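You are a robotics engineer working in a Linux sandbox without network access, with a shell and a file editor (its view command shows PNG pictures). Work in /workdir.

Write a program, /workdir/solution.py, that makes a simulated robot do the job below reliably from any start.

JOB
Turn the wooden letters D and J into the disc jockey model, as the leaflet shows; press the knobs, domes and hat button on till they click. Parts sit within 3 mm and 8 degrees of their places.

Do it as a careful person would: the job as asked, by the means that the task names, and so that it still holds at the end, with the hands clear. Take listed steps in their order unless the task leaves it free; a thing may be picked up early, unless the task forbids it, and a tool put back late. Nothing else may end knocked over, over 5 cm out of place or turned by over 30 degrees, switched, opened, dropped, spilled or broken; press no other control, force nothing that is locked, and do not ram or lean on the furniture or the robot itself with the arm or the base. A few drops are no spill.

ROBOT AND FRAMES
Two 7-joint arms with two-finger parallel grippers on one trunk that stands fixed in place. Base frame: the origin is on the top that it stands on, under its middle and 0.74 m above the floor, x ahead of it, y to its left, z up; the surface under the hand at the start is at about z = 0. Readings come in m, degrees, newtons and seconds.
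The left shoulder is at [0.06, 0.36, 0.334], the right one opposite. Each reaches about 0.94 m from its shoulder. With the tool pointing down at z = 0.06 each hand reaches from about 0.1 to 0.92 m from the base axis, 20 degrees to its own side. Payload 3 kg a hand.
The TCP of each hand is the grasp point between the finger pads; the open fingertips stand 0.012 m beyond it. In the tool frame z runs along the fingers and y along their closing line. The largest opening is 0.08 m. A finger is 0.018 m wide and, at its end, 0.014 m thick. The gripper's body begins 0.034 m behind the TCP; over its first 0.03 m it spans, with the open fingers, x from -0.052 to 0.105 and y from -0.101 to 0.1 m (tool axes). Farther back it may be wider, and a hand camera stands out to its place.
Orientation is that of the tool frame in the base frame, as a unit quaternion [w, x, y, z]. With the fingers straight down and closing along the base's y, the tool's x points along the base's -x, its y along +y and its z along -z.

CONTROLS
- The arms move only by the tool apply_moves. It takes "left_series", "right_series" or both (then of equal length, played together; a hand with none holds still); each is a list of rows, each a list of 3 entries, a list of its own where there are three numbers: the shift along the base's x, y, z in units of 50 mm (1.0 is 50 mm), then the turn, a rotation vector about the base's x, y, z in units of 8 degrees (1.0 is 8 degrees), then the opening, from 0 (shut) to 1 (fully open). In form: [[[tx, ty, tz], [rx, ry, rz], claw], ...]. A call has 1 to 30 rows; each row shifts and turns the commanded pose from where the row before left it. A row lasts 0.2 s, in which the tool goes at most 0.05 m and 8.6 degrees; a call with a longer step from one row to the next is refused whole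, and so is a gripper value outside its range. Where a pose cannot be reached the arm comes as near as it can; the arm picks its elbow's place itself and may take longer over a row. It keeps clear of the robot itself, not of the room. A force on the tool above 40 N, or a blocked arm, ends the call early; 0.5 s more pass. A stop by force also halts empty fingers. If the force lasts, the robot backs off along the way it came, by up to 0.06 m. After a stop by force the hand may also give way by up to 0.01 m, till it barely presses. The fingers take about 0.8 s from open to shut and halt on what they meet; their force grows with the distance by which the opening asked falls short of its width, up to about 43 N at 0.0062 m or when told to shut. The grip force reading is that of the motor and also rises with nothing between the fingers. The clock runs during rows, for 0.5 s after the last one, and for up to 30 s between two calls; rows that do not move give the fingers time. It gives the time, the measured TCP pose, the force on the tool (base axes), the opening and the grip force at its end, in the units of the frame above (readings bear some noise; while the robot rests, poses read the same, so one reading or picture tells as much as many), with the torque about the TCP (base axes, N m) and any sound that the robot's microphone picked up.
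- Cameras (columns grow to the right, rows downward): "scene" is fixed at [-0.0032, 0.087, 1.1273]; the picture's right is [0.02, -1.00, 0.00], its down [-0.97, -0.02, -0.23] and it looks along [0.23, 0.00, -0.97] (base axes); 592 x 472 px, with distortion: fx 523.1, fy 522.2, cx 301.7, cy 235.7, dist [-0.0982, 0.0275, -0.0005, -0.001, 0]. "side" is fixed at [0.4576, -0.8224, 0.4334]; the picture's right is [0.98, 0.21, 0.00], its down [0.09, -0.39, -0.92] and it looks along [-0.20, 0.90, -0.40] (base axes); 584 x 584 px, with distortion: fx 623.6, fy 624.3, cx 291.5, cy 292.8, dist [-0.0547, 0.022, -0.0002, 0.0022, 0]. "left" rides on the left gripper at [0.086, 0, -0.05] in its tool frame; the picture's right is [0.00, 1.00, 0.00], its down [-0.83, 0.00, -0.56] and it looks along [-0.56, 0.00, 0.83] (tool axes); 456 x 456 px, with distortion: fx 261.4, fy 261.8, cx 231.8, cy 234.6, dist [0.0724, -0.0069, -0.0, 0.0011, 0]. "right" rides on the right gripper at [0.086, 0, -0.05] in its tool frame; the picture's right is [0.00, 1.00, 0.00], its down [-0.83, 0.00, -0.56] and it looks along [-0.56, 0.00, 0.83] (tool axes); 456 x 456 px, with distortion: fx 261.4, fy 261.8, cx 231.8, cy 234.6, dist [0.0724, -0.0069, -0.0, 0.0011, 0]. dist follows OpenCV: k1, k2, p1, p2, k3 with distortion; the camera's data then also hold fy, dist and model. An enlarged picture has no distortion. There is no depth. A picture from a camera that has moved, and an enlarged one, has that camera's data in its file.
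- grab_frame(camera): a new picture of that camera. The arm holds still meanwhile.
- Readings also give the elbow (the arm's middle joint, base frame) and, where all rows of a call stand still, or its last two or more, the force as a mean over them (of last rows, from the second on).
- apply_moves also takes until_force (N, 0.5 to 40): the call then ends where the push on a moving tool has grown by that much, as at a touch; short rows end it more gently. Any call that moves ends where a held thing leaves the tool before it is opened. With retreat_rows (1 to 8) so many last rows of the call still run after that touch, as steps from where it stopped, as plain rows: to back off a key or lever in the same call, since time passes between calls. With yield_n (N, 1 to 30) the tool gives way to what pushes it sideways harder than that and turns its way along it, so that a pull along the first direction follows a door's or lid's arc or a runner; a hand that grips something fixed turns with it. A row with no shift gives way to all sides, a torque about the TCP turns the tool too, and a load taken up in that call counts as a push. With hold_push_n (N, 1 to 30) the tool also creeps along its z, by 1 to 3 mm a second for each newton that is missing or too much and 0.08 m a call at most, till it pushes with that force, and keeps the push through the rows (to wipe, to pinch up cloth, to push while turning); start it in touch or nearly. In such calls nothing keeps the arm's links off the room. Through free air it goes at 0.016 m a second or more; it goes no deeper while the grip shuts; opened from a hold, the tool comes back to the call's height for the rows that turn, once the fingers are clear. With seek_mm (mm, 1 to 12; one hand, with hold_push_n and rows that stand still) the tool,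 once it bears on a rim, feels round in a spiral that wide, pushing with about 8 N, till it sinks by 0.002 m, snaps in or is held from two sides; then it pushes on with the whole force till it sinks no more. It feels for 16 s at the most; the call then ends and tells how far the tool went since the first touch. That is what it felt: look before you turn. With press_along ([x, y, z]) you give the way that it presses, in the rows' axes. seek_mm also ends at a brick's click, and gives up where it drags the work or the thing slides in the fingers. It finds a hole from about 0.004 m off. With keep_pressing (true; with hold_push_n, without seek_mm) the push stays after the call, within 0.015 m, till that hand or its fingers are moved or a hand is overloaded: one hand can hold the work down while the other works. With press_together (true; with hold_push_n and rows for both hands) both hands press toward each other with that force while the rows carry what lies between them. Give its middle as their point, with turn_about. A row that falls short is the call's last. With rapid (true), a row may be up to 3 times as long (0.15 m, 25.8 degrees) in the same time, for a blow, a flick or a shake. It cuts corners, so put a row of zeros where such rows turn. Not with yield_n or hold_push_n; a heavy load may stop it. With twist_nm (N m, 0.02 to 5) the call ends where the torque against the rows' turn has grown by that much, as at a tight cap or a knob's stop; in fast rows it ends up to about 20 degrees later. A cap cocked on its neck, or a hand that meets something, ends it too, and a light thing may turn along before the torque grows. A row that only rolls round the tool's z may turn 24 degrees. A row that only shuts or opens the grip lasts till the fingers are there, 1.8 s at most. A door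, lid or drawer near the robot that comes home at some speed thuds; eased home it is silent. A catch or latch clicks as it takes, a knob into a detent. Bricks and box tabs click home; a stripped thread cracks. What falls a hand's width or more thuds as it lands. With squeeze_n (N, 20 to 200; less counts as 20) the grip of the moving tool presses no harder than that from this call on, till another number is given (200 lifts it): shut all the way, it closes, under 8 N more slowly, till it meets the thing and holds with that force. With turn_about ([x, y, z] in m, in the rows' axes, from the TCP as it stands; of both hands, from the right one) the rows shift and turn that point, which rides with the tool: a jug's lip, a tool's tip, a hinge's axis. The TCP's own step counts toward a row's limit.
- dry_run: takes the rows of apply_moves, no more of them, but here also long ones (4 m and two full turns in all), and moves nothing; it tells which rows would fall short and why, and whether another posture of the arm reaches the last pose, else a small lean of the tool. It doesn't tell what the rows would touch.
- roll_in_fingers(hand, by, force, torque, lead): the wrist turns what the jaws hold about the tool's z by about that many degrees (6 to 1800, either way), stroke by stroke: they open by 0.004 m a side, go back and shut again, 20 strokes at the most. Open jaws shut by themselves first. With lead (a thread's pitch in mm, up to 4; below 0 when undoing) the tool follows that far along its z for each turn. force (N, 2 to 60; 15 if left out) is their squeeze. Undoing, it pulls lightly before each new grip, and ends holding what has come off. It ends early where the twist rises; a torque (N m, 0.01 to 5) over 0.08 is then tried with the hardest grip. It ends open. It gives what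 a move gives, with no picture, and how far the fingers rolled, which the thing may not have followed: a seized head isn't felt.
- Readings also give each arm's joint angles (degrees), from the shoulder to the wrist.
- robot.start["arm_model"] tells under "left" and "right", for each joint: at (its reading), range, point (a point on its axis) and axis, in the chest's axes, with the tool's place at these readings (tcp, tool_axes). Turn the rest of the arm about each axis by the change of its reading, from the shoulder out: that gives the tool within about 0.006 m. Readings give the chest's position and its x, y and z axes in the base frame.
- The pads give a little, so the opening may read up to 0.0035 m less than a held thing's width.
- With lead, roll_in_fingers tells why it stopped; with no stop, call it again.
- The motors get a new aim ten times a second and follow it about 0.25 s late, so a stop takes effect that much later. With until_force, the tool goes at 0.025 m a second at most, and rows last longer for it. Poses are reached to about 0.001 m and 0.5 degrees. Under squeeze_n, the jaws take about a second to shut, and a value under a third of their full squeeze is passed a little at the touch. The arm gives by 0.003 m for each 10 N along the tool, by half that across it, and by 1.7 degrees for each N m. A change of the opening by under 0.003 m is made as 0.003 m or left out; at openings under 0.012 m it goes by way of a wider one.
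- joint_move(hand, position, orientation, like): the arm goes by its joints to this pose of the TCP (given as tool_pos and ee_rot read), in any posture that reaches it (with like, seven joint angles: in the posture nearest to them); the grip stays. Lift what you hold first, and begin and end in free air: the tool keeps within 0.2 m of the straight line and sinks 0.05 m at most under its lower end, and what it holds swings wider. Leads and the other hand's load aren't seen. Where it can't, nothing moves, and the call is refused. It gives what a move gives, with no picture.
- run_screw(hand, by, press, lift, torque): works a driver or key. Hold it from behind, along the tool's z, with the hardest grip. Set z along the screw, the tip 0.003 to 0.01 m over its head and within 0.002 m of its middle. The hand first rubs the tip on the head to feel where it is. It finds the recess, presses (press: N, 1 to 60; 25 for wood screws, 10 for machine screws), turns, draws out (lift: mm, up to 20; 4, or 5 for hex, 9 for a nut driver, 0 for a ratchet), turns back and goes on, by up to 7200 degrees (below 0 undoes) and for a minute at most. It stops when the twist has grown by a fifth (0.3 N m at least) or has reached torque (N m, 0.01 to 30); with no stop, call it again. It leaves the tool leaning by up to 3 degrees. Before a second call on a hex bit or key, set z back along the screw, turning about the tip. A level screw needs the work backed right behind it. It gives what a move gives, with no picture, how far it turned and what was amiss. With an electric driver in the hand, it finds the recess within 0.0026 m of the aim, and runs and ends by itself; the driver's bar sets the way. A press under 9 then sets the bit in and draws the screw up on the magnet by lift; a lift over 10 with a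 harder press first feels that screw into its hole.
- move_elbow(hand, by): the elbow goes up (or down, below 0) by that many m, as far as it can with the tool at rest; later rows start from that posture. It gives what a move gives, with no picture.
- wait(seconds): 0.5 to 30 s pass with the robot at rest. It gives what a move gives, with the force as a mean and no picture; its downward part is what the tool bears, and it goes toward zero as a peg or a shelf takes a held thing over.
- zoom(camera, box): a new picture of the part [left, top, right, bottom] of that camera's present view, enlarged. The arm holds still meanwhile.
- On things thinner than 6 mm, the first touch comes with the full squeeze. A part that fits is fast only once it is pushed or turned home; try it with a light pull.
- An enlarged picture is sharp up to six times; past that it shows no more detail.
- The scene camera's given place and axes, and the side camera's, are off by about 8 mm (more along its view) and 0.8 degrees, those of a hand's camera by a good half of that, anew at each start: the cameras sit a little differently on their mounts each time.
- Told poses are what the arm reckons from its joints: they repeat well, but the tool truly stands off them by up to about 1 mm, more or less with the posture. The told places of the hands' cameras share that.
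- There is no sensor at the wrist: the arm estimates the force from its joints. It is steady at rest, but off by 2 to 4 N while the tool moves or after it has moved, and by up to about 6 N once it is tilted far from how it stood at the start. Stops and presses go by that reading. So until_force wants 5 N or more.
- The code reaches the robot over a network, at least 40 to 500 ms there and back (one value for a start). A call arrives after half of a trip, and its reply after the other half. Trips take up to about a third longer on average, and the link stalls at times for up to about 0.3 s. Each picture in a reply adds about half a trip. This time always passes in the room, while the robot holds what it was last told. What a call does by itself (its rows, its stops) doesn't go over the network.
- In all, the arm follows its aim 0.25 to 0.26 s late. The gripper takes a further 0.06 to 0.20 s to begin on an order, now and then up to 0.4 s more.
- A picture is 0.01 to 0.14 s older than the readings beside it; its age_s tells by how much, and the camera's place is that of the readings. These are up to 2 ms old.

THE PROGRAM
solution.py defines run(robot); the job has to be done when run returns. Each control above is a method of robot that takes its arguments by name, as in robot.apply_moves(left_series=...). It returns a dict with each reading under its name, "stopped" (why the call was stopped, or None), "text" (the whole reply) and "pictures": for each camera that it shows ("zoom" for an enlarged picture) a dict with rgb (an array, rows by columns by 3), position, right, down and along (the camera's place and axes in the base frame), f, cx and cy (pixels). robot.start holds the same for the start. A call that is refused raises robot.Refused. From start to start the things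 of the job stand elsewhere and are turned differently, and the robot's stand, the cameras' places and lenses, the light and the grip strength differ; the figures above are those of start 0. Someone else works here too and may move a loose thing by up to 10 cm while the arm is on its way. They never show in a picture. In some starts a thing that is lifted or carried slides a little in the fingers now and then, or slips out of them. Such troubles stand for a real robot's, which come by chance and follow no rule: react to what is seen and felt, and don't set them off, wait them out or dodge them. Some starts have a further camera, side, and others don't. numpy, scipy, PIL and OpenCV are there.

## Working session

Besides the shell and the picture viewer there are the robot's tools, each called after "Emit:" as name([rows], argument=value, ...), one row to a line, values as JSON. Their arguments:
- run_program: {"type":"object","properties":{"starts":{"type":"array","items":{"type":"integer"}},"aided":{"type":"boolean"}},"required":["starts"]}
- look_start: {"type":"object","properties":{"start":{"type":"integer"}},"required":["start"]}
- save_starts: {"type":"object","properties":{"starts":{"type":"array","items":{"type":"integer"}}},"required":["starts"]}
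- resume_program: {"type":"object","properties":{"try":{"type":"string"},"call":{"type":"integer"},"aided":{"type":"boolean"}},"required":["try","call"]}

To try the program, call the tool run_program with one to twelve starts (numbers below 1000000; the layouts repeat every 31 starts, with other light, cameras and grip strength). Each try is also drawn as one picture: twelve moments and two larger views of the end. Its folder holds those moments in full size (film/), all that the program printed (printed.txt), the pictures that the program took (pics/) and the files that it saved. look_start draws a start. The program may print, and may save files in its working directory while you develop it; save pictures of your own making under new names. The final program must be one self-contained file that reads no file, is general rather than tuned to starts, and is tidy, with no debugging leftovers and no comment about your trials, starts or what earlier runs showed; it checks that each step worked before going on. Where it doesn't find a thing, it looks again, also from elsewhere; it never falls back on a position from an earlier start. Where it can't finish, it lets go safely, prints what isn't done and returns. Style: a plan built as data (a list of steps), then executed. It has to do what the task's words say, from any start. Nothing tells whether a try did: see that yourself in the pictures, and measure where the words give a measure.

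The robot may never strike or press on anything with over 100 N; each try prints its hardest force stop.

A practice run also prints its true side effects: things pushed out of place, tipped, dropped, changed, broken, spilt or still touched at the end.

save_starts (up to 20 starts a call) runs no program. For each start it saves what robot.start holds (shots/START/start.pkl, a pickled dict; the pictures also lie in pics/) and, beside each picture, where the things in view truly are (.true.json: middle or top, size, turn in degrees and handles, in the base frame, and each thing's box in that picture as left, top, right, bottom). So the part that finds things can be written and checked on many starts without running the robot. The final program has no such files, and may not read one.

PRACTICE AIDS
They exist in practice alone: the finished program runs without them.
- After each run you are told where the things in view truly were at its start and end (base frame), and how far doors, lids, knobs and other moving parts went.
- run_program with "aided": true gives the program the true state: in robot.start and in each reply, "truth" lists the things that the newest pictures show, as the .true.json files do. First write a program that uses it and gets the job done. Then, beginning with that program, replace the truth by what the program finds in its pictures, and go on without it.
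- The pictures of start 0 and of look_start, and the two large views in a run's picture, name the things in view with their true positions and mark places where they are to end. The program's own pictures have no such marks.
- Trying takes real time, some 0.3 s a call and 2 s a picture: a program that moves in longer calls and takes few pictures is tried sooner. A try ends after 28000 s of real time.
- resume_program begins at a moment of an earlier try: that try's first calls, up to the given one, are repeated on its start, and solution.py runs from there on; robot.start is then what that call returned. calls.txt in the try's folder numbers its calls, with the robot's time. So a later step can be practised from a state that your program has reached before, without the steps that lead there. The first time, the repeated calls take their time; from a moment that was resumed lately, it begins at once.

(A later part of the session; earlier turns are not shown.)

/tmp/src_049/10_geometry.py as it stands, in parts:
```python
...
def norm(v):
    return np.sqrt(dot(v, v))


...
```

Emit:
run_program(starts=[341,342,343,344,345,346,347,348,349,350,351,352])

```text
start 341: the program ran to its end; ended at 1859 s after 1045 calls; force stops 0; side effects: none; picture: runs/049_start341/film.png
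truly, at the start (base frame, m): model stage middle [0.222, 0.082, 0.015], turned -26.0 degrees; toy speaker middle [0.39, 0.457, 0.041], turned 105.0 degrees; desk leg middle [0.283, 0.243, 0.037], turned 120.0 degrees; toy record middle [0.034, 0.499, 0.005], turned 83.0 degrees; toy speaker middle [0.442, 0.349, 0.039], turned -103.0 degrees; desk leg middle [0.321, 0.306, 0.037], turned 165.0 degrees; toy record middle [0.163, 0.524, 0.005], turned -62.0 degrees; desk top middle [0.255, 0.402, 0.015], turned -90.0 degrees; mixer block middle [0.524, 0.419, 0.011], turned 15.0 degrees; trouser block middle [0.413, -0.029, 0.028], turned 65.0 degrees; shirt block middle [0.208, -0.218, 0.03], turned 88.0 degrees; reaching arm middle [0.206, -0.285, 0.012], turned -90.0 degrees; raised arm middle [0.485, -0.145, 0.008], turned -124.0 degrees; j-shaped head middle [0.233, -0.34, 0.031], turned 13.0 degrees; d-shaped hat middle [0.338, -0.216, 0.031], turned 145.0 degrees; toy headphones middle [0.427, -0.324, 0.013], turned -97.0 degrees
truly, at the end (base frame, m): model stage middle [0.222, 0.081, 0.015], turned -26.0 degrees; toy speaker middle [0.149, 0.15, 0.053], turned -25.0 degrees; desk leg middle [0.242, 0.025, 0.049], turned 147.0 degrees; toy record middle [0.242, 0.025, 0.073], turned -36.0 degrees; toy speaker middle [0.322, 0.066, 0.053], turned -26.0 degrees; desk leg middle [0.165, 0.062, 0.049], turned 159.0 degrees; toy record middle [0.165, 0.062, 0.073], turned -131.0 degrees; desk top middle [0.203, 0.043, 0.067], turned 154.0 degrees; mixer block middle [0.203, 0.043, 0.079], turned 154.0 degrees; trouser block middle [0.233, 0.103, 0.046], turned 154.0 degrees; shirt block middle [0.233, 0.103, 0.088], turned -26.0 degrees; reaching arm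 middle [0.192, 0.098, 0.093], turned -26.0 degrees; raised arm middle [0.269, 0.086, 0.11], turned -26.0 degrees; j-shaped head middle [0.233, 0.103, 0.134], turned -25.0 degrees; d-shaped hat middle [0.232, 0.103, 0.182], turned -25.0 degrees; toy headphones middle [0.233, 0.103, 0.164], turned 154.0 degrees
The disc jockey model is complete.

start 342: the program ran to its end; ended at 1439 s after 943 calls; force stops 0; side effects: none; picture: runs/049_start342/film.png
truly, at the start (base frame, m): model stage middle [0.34, -0.17, 0.015], turned -90.0 degrees; toy speaker middle [0.488, 0.112, 0.039], turned 118.0 degrees; desk leg middle [0.257, 0.285, 0.031], turned 14.0 degrees; toy record middle [0.333, 0.276, 0.005], turned 0.0 degrees; toy speaker middle [0.316, -0.002, 0.041], turned 119.0 degrees; desk leg middle [0.393, 0.169, 0.037], turned 163.0 degrees; toy record middle [0.427, 0.268, 0.005], turned -69.0 degrees; desk top middle [0.305, 0.152, 0.015], turned -90.0 degrees; mixer block middle [0.076, 0.191, 0.011], turned 32.0 degrees; trouser block middle [0.472, -0.272, 0.028], turned -58.0 degrees; shirt block middle [0.246, -0.41, 0.03], turned 175.0 degrees; reaching arm middle [0.257, -0.524, 0.012], turned -92.0 degrees; raised arm middle [0.219, -0.045, 0.008], turned -174.0 degrees; j-shaped head middle [0.186, -0.245, 0.031], turned -67.0 degrees; d-shaped hat middle [0.392, -0.45, 0.031], turned 138.0 degrees; toy headphones middle [0.367, -0.615, 0.028], turned 4.0 degrees
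truly, at the end (base frame, m): model stage middle [0.34, -0.17, 0.015], turned -90.0 degrees; toy speaker middle [0.37, -0.266, 0.053], turned -90.0 degrees; desk leg middle [0.298, -0.214, 0.049], turned 49.0 degrees; toy record middle [0.298, -0.128, 0.073], turned -123.0 degrees; toy speaker middle [0.37, -0.074, 0.053], turned -89.0 degrees; desk leg middle [0.298, -0.128, 0.049], turned -158.0 degrees; toy record middle [0.298, -0.214, 0.073], turned -6.0 degrees; desk top middle [0.298, -0.171, 0.067], turned -90.0 degrees; mixer block middle [0.298, -0.171, 0.079], turned 89.0 degrees; trouser block middle [0.364, -0.17, 0.046], turned 91.0 degrees; shirt block middle [0.364, -0.17, 0.088], turned -88.0 degrees; reaching arm middle [0.34, -0.137, 0.093], turned -88.0 degrees; raised arm middle [0.366, -0.21, 0.11], turned -88.0 degrees; j-shaped head middle [0.364, -0.17, 0.134], turned -90.0 degrees; d-shaped hat middle [0.364, -0.17, 0.182], turned -90.0 degrees; toy headphones middle [0.364, -0.17, 0.164], turned -89.0 degrees
The disc jockey model is complete.

start 343: the program ran to its end; ended at 1644 s after 874 calls; force stops 0; side effects: none; picture: runs/049_start343/film.png
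truly, at the start (base frame, m): model stage middle [0.29, 0.08, 0.015], turned -90.0 degrees; toy speaker middle [0.422, 0.181, 0.035], turned -67.0 degrees; toy record middle [0.142, 0.153, 0.005], turned -36.0 degrees; toy speaker middle [0.501, 0.359, 0.035], turned -93.0 degrees; desk leg middle [0.315, 0.297, 0.037], turned 77.0 degrees; toy record middle [0.205, 0.568, 0.005], turned -49.0 degrees; desk top middle [0.255, 0.402, 0.015], turned -90.0 degrees; mixer block middle [0.365, 0.551, 0.011], turned -93.0 degrees; trouser block middle [0.147, -0.035, 0.028], turned -95.0 degrees; shirt block middle [0.19, -0.205, 0.03], turned -90.0 degrees; reaching arm middle [0.205, -0.285, 0.012], turned -90.0 degrees; raised arm middle [0.118, -0.096, 0.008], turned -75.0 degrees; j-shaped head middle [0.249, -0.131, 0.037], turned 45.0 degrees; d-shaped hat middle [0.298, -0.194, 0.031], turned -108.0 degrees; toy headphones middle [0.325, -0.048, 0.023], turned -179.0 degrees; mixer knob middle [0.396, 0.287, 0.014], turned 30.0 degrees
truly, at the end (base frame, m): model stage middle [0.29, 0.08, 0.015], turned -90.0 degrees; toy speaker middle [0.321, 0.176, 0.053], turned -90.0 degrees; desk leg middle [0.248, 0.037, 0.049], turned 146.0 degrees; toy record middle [0.248, 0.123, 0.073], turned 2.0 degrees; toy speaker middle [0.32, -0.016, 0.053], turned -90.0 degrees; desk leg middle [0.248, 0.123, 0.049], turned 47.0 degrees; toy record middle [0.248, 0.037, 0.073], turned -130.0 degrees; desk top middle [0.248, 0.079, 0.067], turned 90.0 degrees; mixer block middle [0.248, 0.079, 0.079], turned 90.0 degrees; trouser block middle [0.314, 0.08, 0.046], turned -90.0 degrees; shirt block middle [0.314, 0.081, 0.088], turned -90.0 degrees; reaching arm middle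 [0.292, 0.115, 0.093], turned -90.0 degrees; raised arm middle [0.315, 0.041, 0.11], turned -90.0 degrees; j-shaped head middle [0.315, 0.081, 0.134], turned -90.0 degrees; d-shaped hat middle [0.315, 0.081, 0.182], turned -90.0 degrees; toy headphones middle [0.315, 0.081, 0.164], turned -90.0 degrees
shirt: a part has slipped out of the left hand
The disc jockey model is complete.

start 344: the program ran to its end; ended at 1374 s after 855 calls; force stops 0; side effects: none; picture: runs/049_start344/film.png
truly, at the start (base frame, m): model stage middle [0.334, 0.035, 0.015], turned -84.0 degrees; toy speaker middle [0.54, 0.314, 0.035], turned -86.0 degrees; desk leg middle [0.333, 0.504, 0.031], turned 117.0 degrees; toy record middle [0.566, 0.38, 0.005], turned -10.0 degrees; toy speaker middle [0.309, 0.214, 0.041], turned 168.0 degrees; desk leg middle [0.362, 0.271, 0.037], turned -130.0 degrees; toy record middle [0.191, 0.136, 0.005], turned 100.0 degrees; desk top middle [0.305, 0.352, 0.015], turned -90.0 degrees; mixer block middle [0.394, 0.514, 0.011], turned 151.0 degrees; trouser block middle [0.206, -0.049, 0.028], turned -113.0 degrees; shirt block middle [0.238, -0.207, 0.03], turned 164.0 degrees; reaching arm middle [0.255, -0.335, 0.012], turned -90.0 degrees; raised arm middle [0.424, -0.245, 0.025], turned 82.0 degrees; j-shaped head middle [0.421, -0.424, 0.01], turned -12.0 degrees; d-shaped hat middle [0.355, -0.221, 0.031], turned -163.0 degrees; toy headphones middle [0.548, -0.322, 0.011], turned -165.0 degrees
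truly, at the end (base frame, m): model stage middle [0.334, 0.035, 0.015], turned -85.0 degrees; toy speaker middle [0.373, -0.058, 0.053], turned -85.0 degrees; desk leg middle [0.296, -0.012, 0.049], turned 99.0 degrees; toy record middle [0.296, -0.012, 0.073], turned -116.0 degrees; toy speaker middle [0.355, 0.134, 0.053], turned -85.0 degrees; desk leg middle [0.288, 0.074, 0.049], turned -164.0 degrees; toy record middle [0.289, 0.074, 0.073], turned -178.0 degrees; desk top middle [0.293, 0.031, 0.067], turned 95.0 degrees; mixer block middle [0.293, 0.031, 0.079], turned 96.0 degrees; trouser block middle [0.358, 0.037, 0.046], turned 95.0 degrees; shirt block middle [0.358, 0.037, 0.088], turned 96.0 degrees; reaching arm middle [0.332, 0.069, 0.093], turned -84.0 degrees; raised arm middle [0.362, -0.002, 0.11], turned -84.0 degrees; j-shaped head middle [0.358, 0.038, 0.134], turned -85.0 degrees; d-shaped hat middle [0.358, 0.038, 0.182], turned -85.0 degrees; toy headphones middle [0.358, 0.038, 0.164], turned 95.0 degrees
The disc jockey model is complete.

start 345: the program ran to its end; ended at 1572 s after 935 calls; force stops 0; side effects: none; picture: runs/049_start345/film.png
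truly, at the start (base frame, m): model stage middle [0.288, -0.069, 0.015], turned 89.0 degrees; toy speaker middle [0.46, 0.119, 0.041], turned -174.0 degrees; desk leg middle [0.252, 0.401, 0.031], turned -105.0 degrees; toy record middle [0.651, 0.315, 0.005], turned -7.0 degrees; toy speaker middle [0.348, 0.416, 0.035], turned -34.0 degrees; desk leg middle [0.372, 0.24, 0.037], turned -90.0 degrees; toy record middle [0.444, 0.006, 0.005], turned -60.0 degrees; desk top middle [0.305, 0.252, 0.015], turned -90.0 degrees; mixer block middle [0.432, 0.237, 0.017], turned -107.0 degrees; trouser block middle [0.27, -0.271, 0.034], turned 86.0 degrees; shirt block middle [0.24, -0.355, 0.03], turned -90.0 degrees; reaching arm middle [0.255, -0.456, 0.012], turned 168.0 degrees; raised arm middle [0.076, -0.152, 0.008], turned -173.0 degrees; j-shaped head middle [0.54, -0.377, 0.031], turned 167.0 degrees; d-shaped hat middle [0.4, -0.345, 0.031], turned -5.0 degrees; toy headphones middle [0.361, -0.298, 0.017], turned -51.0 degrees
truly, at the end (base frame, m): model stage middle [0.288, -0.069, 0.015], turned 89.0 degrees; toy speaker middle [0.255, -0.165, 0.053], turned 89.0 degrees; desk leg middle [0.33, -0.028, 0.049], turned -20.0 degrees; toy record middle [0.33, -0.027, 0.073], turned -99.0 degrees; toy speaker middle [0.26, 0.027, 0.053], turned 88.0 degrees; desk leg middle [0.328, -0.114, 0.049], turned -48.0 degrees; toy record middle [0.328, -0.113, 0.073], turned 99.0 degrees; desk top middle [0.329, -0.07, 0.067], turned -91.0 degrees; mixer block middle [0.329, -0.07, 0.079], turned -91.0 degrees; trouser block middle [0.264, -0.069, 0.046], turned 90.0 degrees; shirt block middle [0.264, -0.069, 0.088], turned 89.0 degrees; reaching arm middle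 [0.285, -0.103, 0.093], turned 89.0 degrees; raised arm middle [0.264, -0.029, 0.11], turned 89.0 degrees; j-shaped head middle [0.264, -0.069, 0.134], turned 88.0 degrees; d-shaped hat middle [0.264, -0.069, 0.182], turned 89.0 degrees; toy headphones middle [0.264, -0.069, 0.164], turned -91.0 degrees
shirt: a part has slipped out of the left hand
shirt: the left arm finds no way there
reaching arm: the right arm finds no way there
reaching arm: the right arm finds no way there
The disc jockey model is complete.

start 346: the program ran to its end; ended at 1389 s after 860 calls; force stops 0; side effects: none; picture: runs/049_start346/film.png
truly, at the start (base frame, m): model stage middle [0.291, 0.12, 0.015], turned -88.0 degrees; toy speaker middle [0.32, 0.591, 0.035], turned 88.0 degrees; desk leg middle [0.389, 0.332, 0.037], turned 8.0 degrees; toy record middle [0.206, 0.589, 0.005], turned -127.0 degrees; toy speaker middle [0.201, 0.288, 0.04], turned -3.0 degrees; desk leg middle [0.407, 0.441, 0.037], turned 99.0 degrees; toy record middle [0.551, 0.494, 0.005], turned -127.0 degrees; desk top middle [0.278, 0.415, 0.015], turned -1.0 degrees; mixer block middle [0.105, 0.57, 0.011], turned 152.0 degrees; trouser block middle [0.114, -0.003, 0.028], turned -37.0 degrees; shirt block middle [0.242, -0.156, 0.03], turned -92.0 degrees; reaching arm middle [0.254, -0.236, 0.012], turned -92.0 degrees; raised arm middle [0.502, -0.255, 0.008], turned -92.0 degrees; j-shaped head middle [0.363, -0.263, 0.037], turned -3.0 degrees; d-shaped hat middle [0.371, -0.193, 0.031], turned -142.0 degrees; toy headphones middle [0.524, -0.191, 0.011], turned 63.0 degrees
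truly, at the end (base frame, m): model stage middle [0.29, 0.121, 0.015], turned -89.0 degrees; toy speaker middle [0.318, 0.217, 0.053], turned -89.0 degrees; desk leg middle [0.249, 0.077, 0.049], turned -35.0 degrees; toy record middle [0.249, 0.077, 0.073], turned 131.0 degrees; toy speaker middle [0.322, 0.025, 0.053], turned -89.0 degrees; desk leg middle [0.247, 0.163, 0.049], turned 27.0 degrees; toy record middle [0.247, 0.163, 0.073], turned 97.0 degrees; desk top middle [0.248, 0.12, 0.067], turned -89.0 degrees; mixer block middle [0.248, 0.121, 0.079], turned -89.0 degrees; trouser block middle [0.314, 0.121, 0.046], turned -89.0 degrees; shirt block middle [0.315, 0.122, 0.088], turned -89.0 degrees; reaching arm middle [0.291, 0.155, 0.093], turned -89.0 degrees; raised arm middle [0.315, 0.082, 0.11], turned -89.0 degrees; j-shaped head middle [0.315, 0.122, 0.134], turned -89.0 degrees; d-shaped hat middle [0.314, 0.122, 0.182], turned -89.0 degrees; toy headphones middle [0.315, 0.122, 0.164], turned 91.0 degrees
left speaker: the part is not where it was
The disc jockey model is complete.

start 347: the program ran to its end; ended at 1383 s after 884 calls; force stops 0; side effects: none; picture: runs/049_start347/film.png
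truly, at the start (base frame, m): model stage middle [0.364, 0.032, 0.015], turned 73.0 degrees; toy speaker middle [0.499, 0.299, 0.038], turned -78.0 degrees; desk leg middle [0.173, 0.209, 0.031], turned -106.0 degrees; toy record middle [0.299, 0.517, 0.005], turned -21.0 degrees; toy speaker middle [0.451, 0.214, 0.041], turned -72.0 degrees; desk leg middle [0.36, 0.375, 0.037], turned 17.0 degrees; toy record middle [0.551, 0.413, 0.005], turned -20.0 degrees; desk top middle [0.305, 0.352, 0.015], turned -90.0 degrees; mixer block middle [0.23, 0.318, 0.017], turned 173.0 degrees; trouser block middle [0.209, -0.047, 0.028], turned -111.0 degrees; shirt block middle [0.24, -0.255, 0.03], turned -90.0 degrees; reaching arm middle [0.255, -0.335, 0.012], turned -90.0 degrees; raised arm middle [0.529, -0.255, 0.008], turned -158.0 degrees; j-shaped head middle [0.469, -0.173, 0.037], turned -23.0 degrees; d-shaped hat middle [0.365, -0.217, 0.031], turned 8.0 degrees; toy headphones middle [0.4, -0.402, 0.02], turned 19.0 degrees
truly, at the end (base frame, m): model stage middle [0.364, 0.032, 0.015], turned 73.0 degrees; toy speaker middle [0.307, -0.05, 0.053], turned 73.0 degrees; desk leg middle [0.417, 0.061, 0.049], turned -162.0 degrees; toy record middle [0.417, 0.061, 0.073], turned -97.0 degrees; toy speaker middle [0.363, 0.133, 0.053], turned 74.0 degrees; desk leg middle [0.391, -0.021, 0.049], turned -30.0 degrees; toy record middle [0.391, -0.021, 0.073], turned -125.0 degrees; desk top middle [0.404, 0.019, 0.067], turned 73.0 degrees; mixer block middle [0.405, 0.019, 0.079], turned -108.0 degrees; trouser block middle [0.341, 0.039, 0.046], turned -106.0 degrees; shirt block middle [0.341, 0.039, 0.088], turned -106.0 degrees; reaching arm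 middle [0.353, 0.0, 0.093], turned 74.0 degrees; raised arm middle [0.352, 0.077, 0.11], turned 74.0 degrees; j-shaped head middle [0.341, 0.039, 0.134], turned 73.0 degrees; d-shaped hat middle [0.341, 0.038, 0.182], turned 73.0 degrees; toy headphones middle [0.341, 0.038, 0.164], turned -107.0 degrees
headphones: the part is not where it was
The disc jockey model is complete.

start 348: the program ran to its end; ended at 1600 s after 983 calls; force stops 0; side effects: none; picture: runs/049_start348/film.png
truly, at the start (base frame, m): model stage middle [0.329, -0.079, 0.015], turned -93.0 degrees; toy speaker middle [0.486, 0.43, 0.035], turned -12.0 degrees; desk leg middle [0.542, 0.182, 0.031], turned 56.0 degrees; toy record middle [0.398, 0.402, 0.005], turned -153.0 degrees; toy speaker middle [0.474, 0.045, 0.035], turned -178.0 degrees; desk leg middle [0.372, 0.24, 0.037], turned -90.0 degrees; toy record middle [0.194, 0.021, 0.005], turned -109.0 degrees; desk top middle [0.305, 0.252, 0.015], turned -90.0 degrees; mixer block middle [0.244, 0.106, 0.017], turned -142.0 degrees; trouser block middle [0.469, -0.505, 0.012], turned 167.0 degrees; shirt block middle [0.24, -0.355, 0.03], turned -90.0 degrees; reaching arm middle [0.255, -0.435, 0.012], turned -90.0 degrees; raised arm middle [0.571, -0.312, 0.008], turned 164.0 degrees; j-shaped head middle [0.563, -0.431, 0.031], turned -159.0 degrees; d-shaped hat middle [0.337, -0.355, 0.031], turned 171.0 degrees; toy headphones middle [0.353, -0.305, 0.017], turned -53.0 degrees
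truly, at the end (base frame, m): model stage middle [0.329, -0.079, 0.015], turned -93.0 degrees; toy speaker middle [0.363, 0.015, 0.053], turned -93.0 degrees; desk leg middle [0.285, -0.12, 0.049], turned -44.0 degrees; toy record middle [0.285, -0.12, 0.073], turned -179.0 degrees; toy speaker middle [0.355, -0.176, 0.053], turned -93.0 degrees; desk leg middle [0.289, -0.034, 0.049], turned -56.0 degrees; toy record middle [0.289, -0.034, 0.073], turned 148.0 degrees; desk top middle [0.287, -0.077, 0.067], turned -92.0 degrees; mixer block middle [0.287, -0.077, 0.079], turned -92.0 degrees; trouser block middle [0.353, -0.08, 0.046], turned 88.0 degrees; shirt block middle [0.353, -0.08, 0.088], turned 89.0 degrees; reaching arm middle [0.331, -0.046, 0.093], turned -91.0 degrees; raised arm middle [0.353, -0.12, 0.11], turned -91.0 degrees; j-shaped head middle [0.353, -0.08, 0.134], turned -92.0 degrees; d-shaped hat middle [0.353, -0.08, 0.182], turned 88.0 degrees; toy headphones middle [0.353, -0.08, 0.164], turned -92.0 degrees
The disc jockey model is complete.

start 349: the program ran to its end; ended at 1910 s after 1111 calls; force stops 0; side effects: none; picture: runs/049_start349/film.png
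truly, at the start (base frame, m): model stage middle [0.319, 0.244, 0.015], turned -88.0 degrees; toy speaker middle [0.265, 0.707, 0.035], turned 70.0 degrees; desk leg middle [0.401, 0.687, 0.031], turned 129.0 degrees; toy record middle [0.197, 0.341, 0.005], turned -1.0 degrees; toy speaker middle [0.569, 0.529, 0.035], turned -124.0 degrees; desk leg middle [0.372, 0.54, 0.037], turned -90.0 degrees; toy record middle [0.411, 0.62, 0.011], turned -105.0 degrees; desk top middle [0.305, 0.552, 0.015], turned -90.0 degrees; mixer block middle [0.191, 0.633, 0.014], turned 80.0 degrees; trouser block middle [0.535, -0.096, 0.012], turned -85.0 degrees; shirt block middle [0.259, -0.076, 0.03], turned -89.0 degrees; reaching arm middle [0.14, -0.125, 0.006], turned 15.0 degrees; raised arm middle [0.088, 0.115, 0.008], turned -82.0 degrees; j-shaped head middle [0.189, 0.153, 0.031], turned -163.0 degrees; d-shaped hat middle [0.298, -0.029, 0.031], turned -97.0 degrees; toy headphones middle [0.381, -0.213, 0.029], turned 157.0 degrees
truly, at the end (base frame, m): model stage middle [0.318, 0.244, 0.015], turned -88.0 degrees; toy speaker middle [0.345, 0.341, 0.053], turned -88.0 degrees; desk leg middle [0.278, 0.199, 0.049], turned 49.0 degrees; toy record middle [0.275, 0.285, 0.073], turned 104.0 degrees; toy speaker middle [0.352, 0.149, 0.053], turned -89.0 degrees; desk leg middle [0.275, 0.285, 0.049], turned -134.0 degrees; toy record middle [0.278, 0.199, 0.073], turned 143.0 degrees; desk top middle [0.277, 0.243, 0.067], turned 93.0 degrees; mixer block middle [0.277, 0.242, 0.079], turned 93.0 degrees; trouser block middle [0.343, 0.245, 0.046], turned 93.0 degrees; shirt block middle [0.343, 0.245, 0.088], turned 92.0 degrees; reaching arm middle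 [0.319, 0.278, 0.093], turned -88.0 degrees; raised arm middle [0.345, 0.205, 0.11], turned -88.0 degrees; j-shaped head middle [0.343, 0.245, 0.134], turned -88.0 degrees; d-shaped hat middle [0.343, 0.246, 0.182], turned -88.0 degrees; toy headphones middle [0.343, 0.245, 0.164], turned 92.0 degrees
mixer: the left arm finds no way there
mixer: the part is not where it was
right dome: a part has slipped out of the left hand
right dome: the left arm finds no way there
right dome: the left arm finds no way there
The disc jockey model is complete.

start 350: the program ran to its end; ended at 1371 s after 891 calls; force stops 0; side effects: none; picture: runs/049_start350/film.png
truly, at the start (base frame, m): model stage middle [0.34, -0.17, 0.015], turned -90.0 degrees; toy speaker middle [0.458, 0.111, 0.041], turned 46.0 degrees; desk leg middle [0.28, 0.03, 0.037], turned -13.0 degrees; toy record middle [0.215, -0.005, 0.011], turned -32.0 degrees; toy speaker middle [0.44, 0.324, 0.035], turned 68.0 degrees; desk leg middle [0.33, 0.043, 0.037], turned -61.0 degrees; toy record middle [0.235, 0.127, 0.011], turned -90.0 degrees; desk top middle [0.305, 0.152, 0.015], turned -90.0 degrees; mixer block middle [0.209, 0.276, 0.011], turned 95.0 degrees; trouser block middle [0.22, -0.173, 0.028], turned -78.0 degrees; shirt block middle [0.236, -0.408, 0.03], turned 134.0 degrees; reaching arm middle [0.259, -0.556, 0.012], turned 12.0 degrees; raised arm middle [0.181, -0.06, 0.008], turned -131.0 degrees; j-shaped head middle [0.564, -0.497, 0.031], turned -129.0 degrees; d-shaped hat middle [0.373, -0.471, 0.031], turned 75.0 degrees; toy headphones middle [0.432, -0.521, 0.04], turned 176.0 degrees
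truly, at the end (base frame, m): model stage middle [0.339, -0.17, 0.015], turned -90.0 degrees; toy speaker middle [0.369, -0.074, 0.053], turned -90.0 degrees; desk leg middle [0.297, -0.213, 0.049], turned -40.0 degrees; toy record middle [0.298, -0.127, 0.073], turned 28.0 degrees; toy speaker middle [0.369, -0.266, 0.053], turned -90.0 degrees; desk leg middle [0.298, -0.127, 0.049], turned 1.0 degrees; toy record middle [0.298, -0.213, 0.073], turned 39.0 degrees; desk top middle [0.298, -0.17, 0.067], turned -90.0 degrees; mixer block middle [0.298, -0.171, 0.079], turned -90.0 degrees; trouser block middle [0.364, -0.17, 0.046], turned 90.0 degrees; shirt block middle [0.364, -0.17, 0.088], turned 91.0 degrees; reaching arm middle [0.34, -0.136, 0.093], turned -89.0 degrees; raised arm middle [0.365, -0.21, 0.11], turned -89.0 degrees; j-shaped head middle [0.364, -0.17, 0.134], turned -90.0 degrees; d-shaped hat middle [0.364, -0.169, 0.182], turned 90.0 degrees; toy headphones middle [0.364, -0.169, 0.164], turned -90.0 degrees
mixer: the part is not where it was
shirt: the left arm finds no way there
reaching arm: the right hand met something
reaching arm: the part or the model has shifted
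The disc jockey model is complete.

start 351: the program ran to its end; ended at 1189 s after 764 calls; force stops 0; side effects: none; picture: runs/049_start351/film.png
truly, at the start (base frame, m): model stage middle [0.341, 0.004, 0.015], turned 180.0 degrees; toy speaker middle [0.49, 0.378, 0.039], turned -156.0 degrees; desk leg middle [0.338, 0.495, 0.031], turned -90.0 degrees; toy record middle [0.235, 0.349, 0.011], turned 138.0 degrees; toy speaker middle [0.44, 0.225, 0.041], turned -90.0 degrees; desk leg middle [0.361, 0.372, 0.037], turned -27.0 degrees; toy record middle [0.431, 0.289, 0.011], turned 25.0 degrees; desk top middle [0.305, 0.352, 0.015], turned -90.0 degrees; mixer block middle [0.225, 0.487, 0.011], turned -170.0 degrees; trouser block middle [0.256, 0.134, 0.028], turned -8.0 degrees; shirt block middle [0.248, -0.24, 0.03], turned -94.0 degrees; reaching arm middle [0.27, -0.351, 0.012], turned 114.0 degrees; raised arm middle [0.3, -0.094, 0.018], turned 155.0 degrees; j-shaped head middle [0.138, -0.113, 0.031], turned 58.0 degrees; d-shaped hat middle [0.339, -0.263, 0.031], turned 174.0 degrees; toy headphones middle [0.419, -0.188, 0.017], turned -32.0 degrees
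truly, at the end (base frame, m): model stage middle [0.341, 0.005, 0.015], turned 180.0 degrees; toy speaker middle [0.437, -0.026, 0.053], turned 180.0 degrees; desk leg middle [0.384, 0.046, 0.049], turned -167.0 degrees; toy record middle [0.299, 0.047, 0.073], turned 150.0 degrees; toy speaker middle [0.245, -0.025, 0.053], turned -180.0 degrees; desk leg middle [0.298, 0.047, 0.049], turned -74.0 degrees; toy record middle [0.385, 0.046, 0.073], turned -15.0 degrees; desk top middle [0.342, 0.047, 0.067], turned 0.0 degrees; mixer block middle [0.342, 0.047, 0.079], turned 180.0 degrees; trouser block middle [0.341, -0.02, 0.046], turned 0.0 degrees; shirt block middle [0.341, -0.02, 0.088], turned 179.0 degrees; reaching arm middle [0.375, 0.002, 0.093], turned 179.0 degrees; raised arm middle [0.301, -0.019, 0.11], turned 179.0 degrees; j-shaped head middle [0.341, -0.02, 0.134], turned 180.0 degrees; d-shaped hat middle [0.341, -0.02, 0.182], turned 0.0 degrees; toy headphones middle [0.341, -0.02, 0.164], turned -180.0 degrees
left speaker: the model is not where it was
The disc jockey model is complete.

start 352: the program ran to its end; ended at 1335 s after 822 calls; force stops 0; side effects: none; picture: runs/049_start352/film.png
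truly, at the start (base frame, m): model stage middle [0.324, -0.064, 0.015], turned -92.0 degrees; toy speaker middle [0.461, 0.161, 0.041], turned 0.0 degrees; desk leg middle [0.39, 0.407, 0.031], turned -62.0 degrees; toy record middle [0.352, 0.133, 0.011], turned -103.0 degrees; toy speaker middle [0.142, 0.09, 0.035], turned 111.0 degrees; desk leg middle [0.369, 0.242, 0.037], turned -89.0 degrees; toy record middle [0.235, 0.397, 0.005], turned -105.0 degrees; desk top middle [0.302, 0.253, 0.015], turned -89.0 degrees; mixer block middle [0.181, -0.144, 0.011], turned 151.0 degrees; trouser block middle [0.376, -0.237, 0.034], turned 132.0 degrees; shirt block middle [0.252, -0.368, 0.03], turned -84.0 degrees; reaching arm middle [0.276, -0.446, 0.012], turned -84.0 degrees; raised arm middle [0.409, -0.185, 0.008], turned 19.0 degrees; j-shaped head middle [0.602, -0.342, 0.031], turned 96.0 degrees; d-shaped hat middle [0.303, -0.307, 0.031], turned 153.0 degrees; toy headphones middle [0.37, -0.51, 0.027], turned 1.0 degrees
truly, at the end (base frame, m): model stage middle [0.324, -0.065, 0.015], turned -92.0 degrees; toy speaker middle [0.357, 0.03, 0.053], turned -93.0 degrees; desk leg middle [0.28, -0.106, 0.049], turned -59.0 degrees; toy record middle [0.284, -0.02, 0.073], turned -63.0 degrees; toy speaker middle [0.35, -0.162, 0.053], turned -92.0 degrees; desk leg middle [0.283, -0.02, 0.049], turned -47.0 degrees; toy record middle [0.28, -0.106, 0.073], turned -154.0 degrees; desk top middle [0.282, -0.063, 0.067], turned -92.0 degrees; mixer block middle [0.282, -0.063, 0.079], turned 87.0 degrees; trouser block middle [0.348, -0.066, 0.046], turned 88.0 degrees; shirt block middle [0.347, -0.066, 0.088], turned -93.0 degrees; reaching arm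 middle [0.327, -0.03, 0.093], turned -93.0 degrees; raised arm middle [0.345, -0.106, 0.11], turned -93.0 degrees; j-shaped head middle [0.348, -0.066, 0.134], turned -92.0 degrees; d-shaped hat middle [0.347, -0.066, 0.182], turned 88.0 degrees; toy headphones middle [0.347, -0.066, 0.164], turned -92.0 degrees
The disc jockey model is complete.
```

```bash
cd /workdir
cat > tmp/c49.py <<'E'
import numpy as np
# order: stage, speaker, leg, record, speaker, leg, record, desk, mixer, trousers, shirt, reaching, raised, head, hat, phones
D={341:"222 81 15 -26;149 150 53 -25;242 25 49 147;242 25 73 -36;322 66 53 -26;165 62 49 159;165 62 73 -131;203 43 67 154;203 43 79 154;233 103 46 154;233 103 88 -26;192 98 93 -26;269 86 110 -26;233 103 134 -25;232 103 182 -25;233 103 164 154",
342:"340 -170 15 -90;370 -266 53 -90;298 -214 49 49;298 -128 73 -123;370 -74 53 -89;298 -128 49 -158;298 -214 73 -6;298 -171 67 -90;298 -171 79 89;364 -170 46 91;364 -170 88 -88;340 -137 93 -88;366 -210 110 -88;364 -170 134 -90;364 -170 182 -90;364 -170 164 -89",
343:"290 80 15 -90;321 176 53 -90;248 37 49 146;248 123 73 2;320 -16 53 -90;248 123 49 47;248 37 73 -130;248 79 67 90;248 79 79 90;314 80 46 -90;314 81 88 -90;292 115 93 -90;315 41 110 -90;315 81 134 -90;315 81 182 -90;315 81 164 -90",
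344:"334 35 15 -85;373 -58 53 -85;296 -12 49 99;296 -12 73 -116;355 134 53 -85;288 74 49 -164;289 74 73 -178;293 31 67 95;293 31 79 96;358 37 46 95;358 37 88 96;332 69 93 -84;362 -2 110 -84;358 38 134 -85;358 38 182 -85;358 38 164 95",
345:"288 -69 15 89;255 -165 53 89;330 -28 49 -20;330 -27 73 -99;260 27 53 88;328 -114 49 -48;328 -113 73 99;329 -70 67 -91;329 -70 79 -91;264 -69 46 90;264 -69 88 89;285 -103 93 89;264 -29 110 89;264 -69 134 88;264 -69 182 89;264 -69 164 -91",
346:"290 121 15 -89;318 217 53 -89;249 77 49 -35;249 77 73 131;322 25 53 -89;247 163 49 27;247 163 73 97;248 120 67 -89;248 121 79 -89;314 121 46 -89;315 122 88 -89;291 155 93 -89;315 82 110 -89;315 122 134 -89;314 122 182 -89;315 122 164 91",
347:"364 32 15 73;307 -50 53 73;417 61 49 -162;417 61 73 -97;363 133 53 74;391 -21 49 -30;391 -21 73 -125;404 19 67 73;405 19 79 -108;341 39 46 -106;341 39 88 -106;353 0 93 74;352 77 110 74;341 39 134 73;341 38 182 73;341 38 164 -107",
348:"329 -79 15 -93;363 15 53 -93;285 -120 49 -44;285 -120 73 -179;355 -176 53 -93;289 -34 49 -56;289 -34 73 148;287 -77 67 -92;287 -77 79 -92;353 -80 46 88;353 -80 88 89;331 -46 93 -91;353 -120 110 -91;353 -80 134 -92;353 -80 182 88;353 -80 164 -92",
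349:"318 244 15 -88;345 341 53 -88;278 199 49 49;275 285 73 104;352 149 53 -89;275 285 49 -134;278 199 73 143;277 243 67 93;277 242 79 93;343 245 46 93;343 245 88 92;319 278 93 -88;345 205 110 -88;343 245 134 -88;343 246 182 -88;343 245 164 92",
350:"339 -170 15 -90;369 -74 53 -90;297 -213 49 -40;298 -127 73 28;369 -266 53 -90;298 -127 49 1;298 -213 73 39;298 -170 67 -90;298 -171 79 -90;364 -170 46 90;364 -170 88 91;340 -136 93 -89;365 -210 110 -89;364 -170 134 -90;364 -169 182 90;364 -169 164 -90",
351:"341 5 15 180;437 -26 53 180;384 46 49 -167;299 47 73 150;245 -25 53 -180;298 47 49 -74;385 46 73 -15;342 47 67 0;342 47 79 180;341 -20 46 0;341 -20 88 179;375 2 93 179;301 -19 110 179;341 -20 134 180;341 -20 182 0;341 -20 164 -180",
352:"324 -65 15 -92;357 30 53 -93;280 -106 49 -59;284 -20 73 -63;350 -162 53 -92;283 -20 49 -47;280 -106 73 -154;282 -63 67 -92;282 -63 79 87;348 -66 46 88;347 -66 88 -93;327 -30 93 -93;345 -106 110 -93;348 -66 134 -92;347 -66 182 88;347 -66 164 -92"}
N=[('spk',96,30,53,360,1),('leg',43,-42,49,0,1),('rec',43,-42,73,0,1)]*2+[('desk',0,-42,67,180,0),('mixer',0,-42,79,180,0),('trou',0,24,46,180,0),('shirt',0,24,88,180,0),('reach',-33.6,1.5,93,360,0),('raised',40,24,110,360,0),('head',0,24,134,360,0),('hat',0,24,182,180,0),('phones',0,24,164,180,0)]
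for s,t in D.items():
    a=np.array([r.split() for r in t.split(';')],float);y=np.radians(a[0,3]);R=np.array([[np.cos(y),np.sin(y)],[-np.sin(y),np.cos(y)]]);w=[];g=[];sides={}
    for (n,x0,y0,z0,per,pair),r in zip(N,a[1:]):
        p=R@(r[:2]-a[0,:2]);sides.setdefault(n,[]).append(np.sign(p[0]))
        w.append((np.linalg.norm([(abs(p[0]) if pair else p[0])-x0,p[1]-y0,r[2]-z0]),n))
        if per: g.append((abs((r[3]-a[0,3]+per/2)%per-per/2),n))
    print(s,'worst %.1f mm %s'%max(w),'| %.0f deg %s'%max(g),'| pairs on both sides',all(sum(sides[k])==0 for k in('spk','leg','rec')))
E
python tmp/c49.py
for s in $(seq 341 352); do echo -n "$s snaps: "; grep -ci "snap\|click" runs/049_start$s/calls.txt; done; head -3 runs/049_start350/calls.txt | cut -c1-250; ls runs/049_start350 runs/049_start350/film
```

```text
341 worst 1.1 mm raised | 1 deg spk | pairs on both sides True
342 worst 2.0 mm raised | 2 deg shirt | pairs on both sides True
343 worst 1.5 mm reach | 0 deg trou | pairs on both sides True
344 worst 1.0 mm raised | 1 deg shirt | pairs on both sides True
345 worst 1.8 mm leg | 1 deg trou | pairs on both sides True
346 worst 1.2 mm shirt | 0 deg trou | pairs on both sides True
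347 worst 1.1 mm mixer | 1 deg trou | pairs on both sides True
348 worst 2.1 mm raised | 2 deg shirt | pairs on both sides True
349 worst 1.6 mm raised | 1 deg trou | pairs on both sides True
350 worst 2.0 mm raised | 1 deg shirt | pairs on both sides True
351 worst 1.6 mm reach | 1 deg shirt | pairs on both sides True
352 worst 1.6 mm raised | 1 deg spk | pairs on both sides True
341 snaps: 0
342 snaps: 0
343 snaps: 0
344 snaps: 0
345 snaps: 0
346 snaps: 0
347 snaps: 0
348 snaps: 0
349 snaps: 0
350 snaps: 0
351 snaps: 0
352 snaps: 0
1 0.1 s zoom
2 0.2 s zoom
3 0.3 s zoom
runs/049_start350:
calls.txt
film
film.png
pics
printed.txt
solution.py

runs/049_start350/film:
00_0s.png
01_39s.png
02_83s.png
03_137s.png
04_236s.png
05_332s.png
06_411s.png
07_588s.png
08_812s.png
09_1029s.png
10_1202s.png
11_1371s.png
```

```bash
cd /workdir; ls runs/049_start350/pics | tail -12; tail -25 runs/049_start350/calls.txt | cut -c1-200; cat runs/049_start350/pics/$(ls runs/049_start350/pics | grep json | tail -1); grep -n "def inspect" -B1 -A22 src/70_cell.py; grep -n "def done" -A8 src/70_cell.py; grep -n "snap\|click" src/80_work.py src/60_hand.py src/70_cell.py
```

```text
926_zoom.json
926_zoom.png
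931_zoom.json
931_zoom.png
933_zoom.json
933_zoom.png
935_zoom.json
935_zoom.png
938_zoom.json
938_zoom.png
942_zoom.json
942_zoom.png
864 1328.2 s apply_moves
865 1329.2 s apply_moves
866 1330.7 s apply_moves
867 1332.7 s apply_moves
868 1332.7 s zoom
869 1333.6 s apply_moves
870 1336.7 s joint_move
871 1338.8 s joint_move
872 1341.3 s joint_move
873 1341.4 s zoom
874 1344.4 s joint_move
875 1344.5 s zoom
876 1351.0 s joint_move
877 1351.0 s zoom
878 1355.3 s joint_move
879 1356.9 s joint_move
880 1357.0 s zoom
881 1358.7 s joint_move
882 1361.1 s joint_move
883 1362.4 s joint_move
884 1362.5 s zoom
885 1364.5 s joint_move
886 1366.9 s joint_move
887 1369.5 s joint_move
888 1370.5 s joint_move
{"position": [0.1619, -0.1765, 0.1997], "right": [-0.5164, 0.4942, -0.6993], "down": [0.384, 0.8636, 0.3266], "along": [0.7654, -0.0998, -0.6358], "f": 954.0, "cx": 224.9, "cy": 347.6, "age_s": 0.05}428-
429:    def inspect(self):
430-        """Looks the whole model over, and for any part that has left it."""
431-        points, count = np.vstack([body.cloud for body in self.model]), len(self.model)
432-        self.check_model(self.look(points, [], 3, without=self.model, distances=(0.32, 0.38)), thorough=True)
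433-        if len(self.model) < count:
434-            self.review(self.model[0].centre * [1, 1, 0])
61:    def done(self, step):
62-        return bool(self.placed(step)) and (step in self.pressed or not (step.clicks or step.binds))
63-
64-    @property
65-    def in_time(self):
66-        return self.reply['time'] < TIME_ALLOWED
67-
68-    def next_step(self):
69-        names = {body.step.name for body in self.model[1:]}
src/80_work.py:179:    on_peg = step.depth * MM - HOME if step.clicks else max(HOME, 0.3 * step.depth * MM)
src/80_work.py:187:    if step.clicks and step not in cell.pressed:
src/80_work.py:198:    """Presses on a part with the shut fingertips until it clicks or, if it doesn't click, until it is down on its seat."""
src/80_work.py:209:    for force, stiffness in CLICKING_PUSHES if step.clicks else SEATING_PUSHES:
src/80_work.py:211:        if abs(short) < HOME and not step.clicks:
src/80_work.py:219:    """Presses a part home and checks it. One that needn't click is only checked if the fingers can't get at it."""
src/80_work.py:224:    elif not step.clicks:
src/60_hand.py:77:    def snap(self, box):
src/60_hand.py:100:        return self.snap([*(middle - half), *(middle + half)])
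src/60_hand.py:104:        return [self.snap(np.array([i, j, i + 1, j + 1]) * step) for i in range(count) for j in range(count)]
src/70_cell.py:38:        self.pressed = set()   # the steps whose parts were heard to click, or were pressed home if they don't click
src/70_cell.py:52:        if any(line.startswith('heard') and ('snap' in line or 'click' in line) for line in reply['text'].splitlines()):
src/70_cell.py:62:        return bool(self.placed(step)) and (step in self.pressed or not (step.clicks or step.binds))
```

```bash
cd /workdir; cat > tmp/m49.py <<'E'
import glob,cv2,numpy as np,sys
for part,(a,b) in enumerate(((341,347),(347,353))):
    rows=[]
    for s in range(a,b):
        f=sorted(glob.glob(f'/workdir/runs/049_start{s}/pics/*_zoom.png'),key=lambda p:int(p.split('/')[-1].split('_')[0]))[-3:]
        ims=[cv2.resize(cv2.imread(p),(300,300),interpolation=cv2.INTER_AREA) for p in f]
        cv2.putText(ims[0],str(s),(4,22),0,.8,(0,0,255),2);rows.append(np.hstack(ims))
    cv2.imwrite(f'/workdir/tmp/end{part}.png',np.vstack([np.hstack(rows[i:i+2]) for i in (0,2,4)]))
E
python tmp/m49.py
```

```text
(no output)
```

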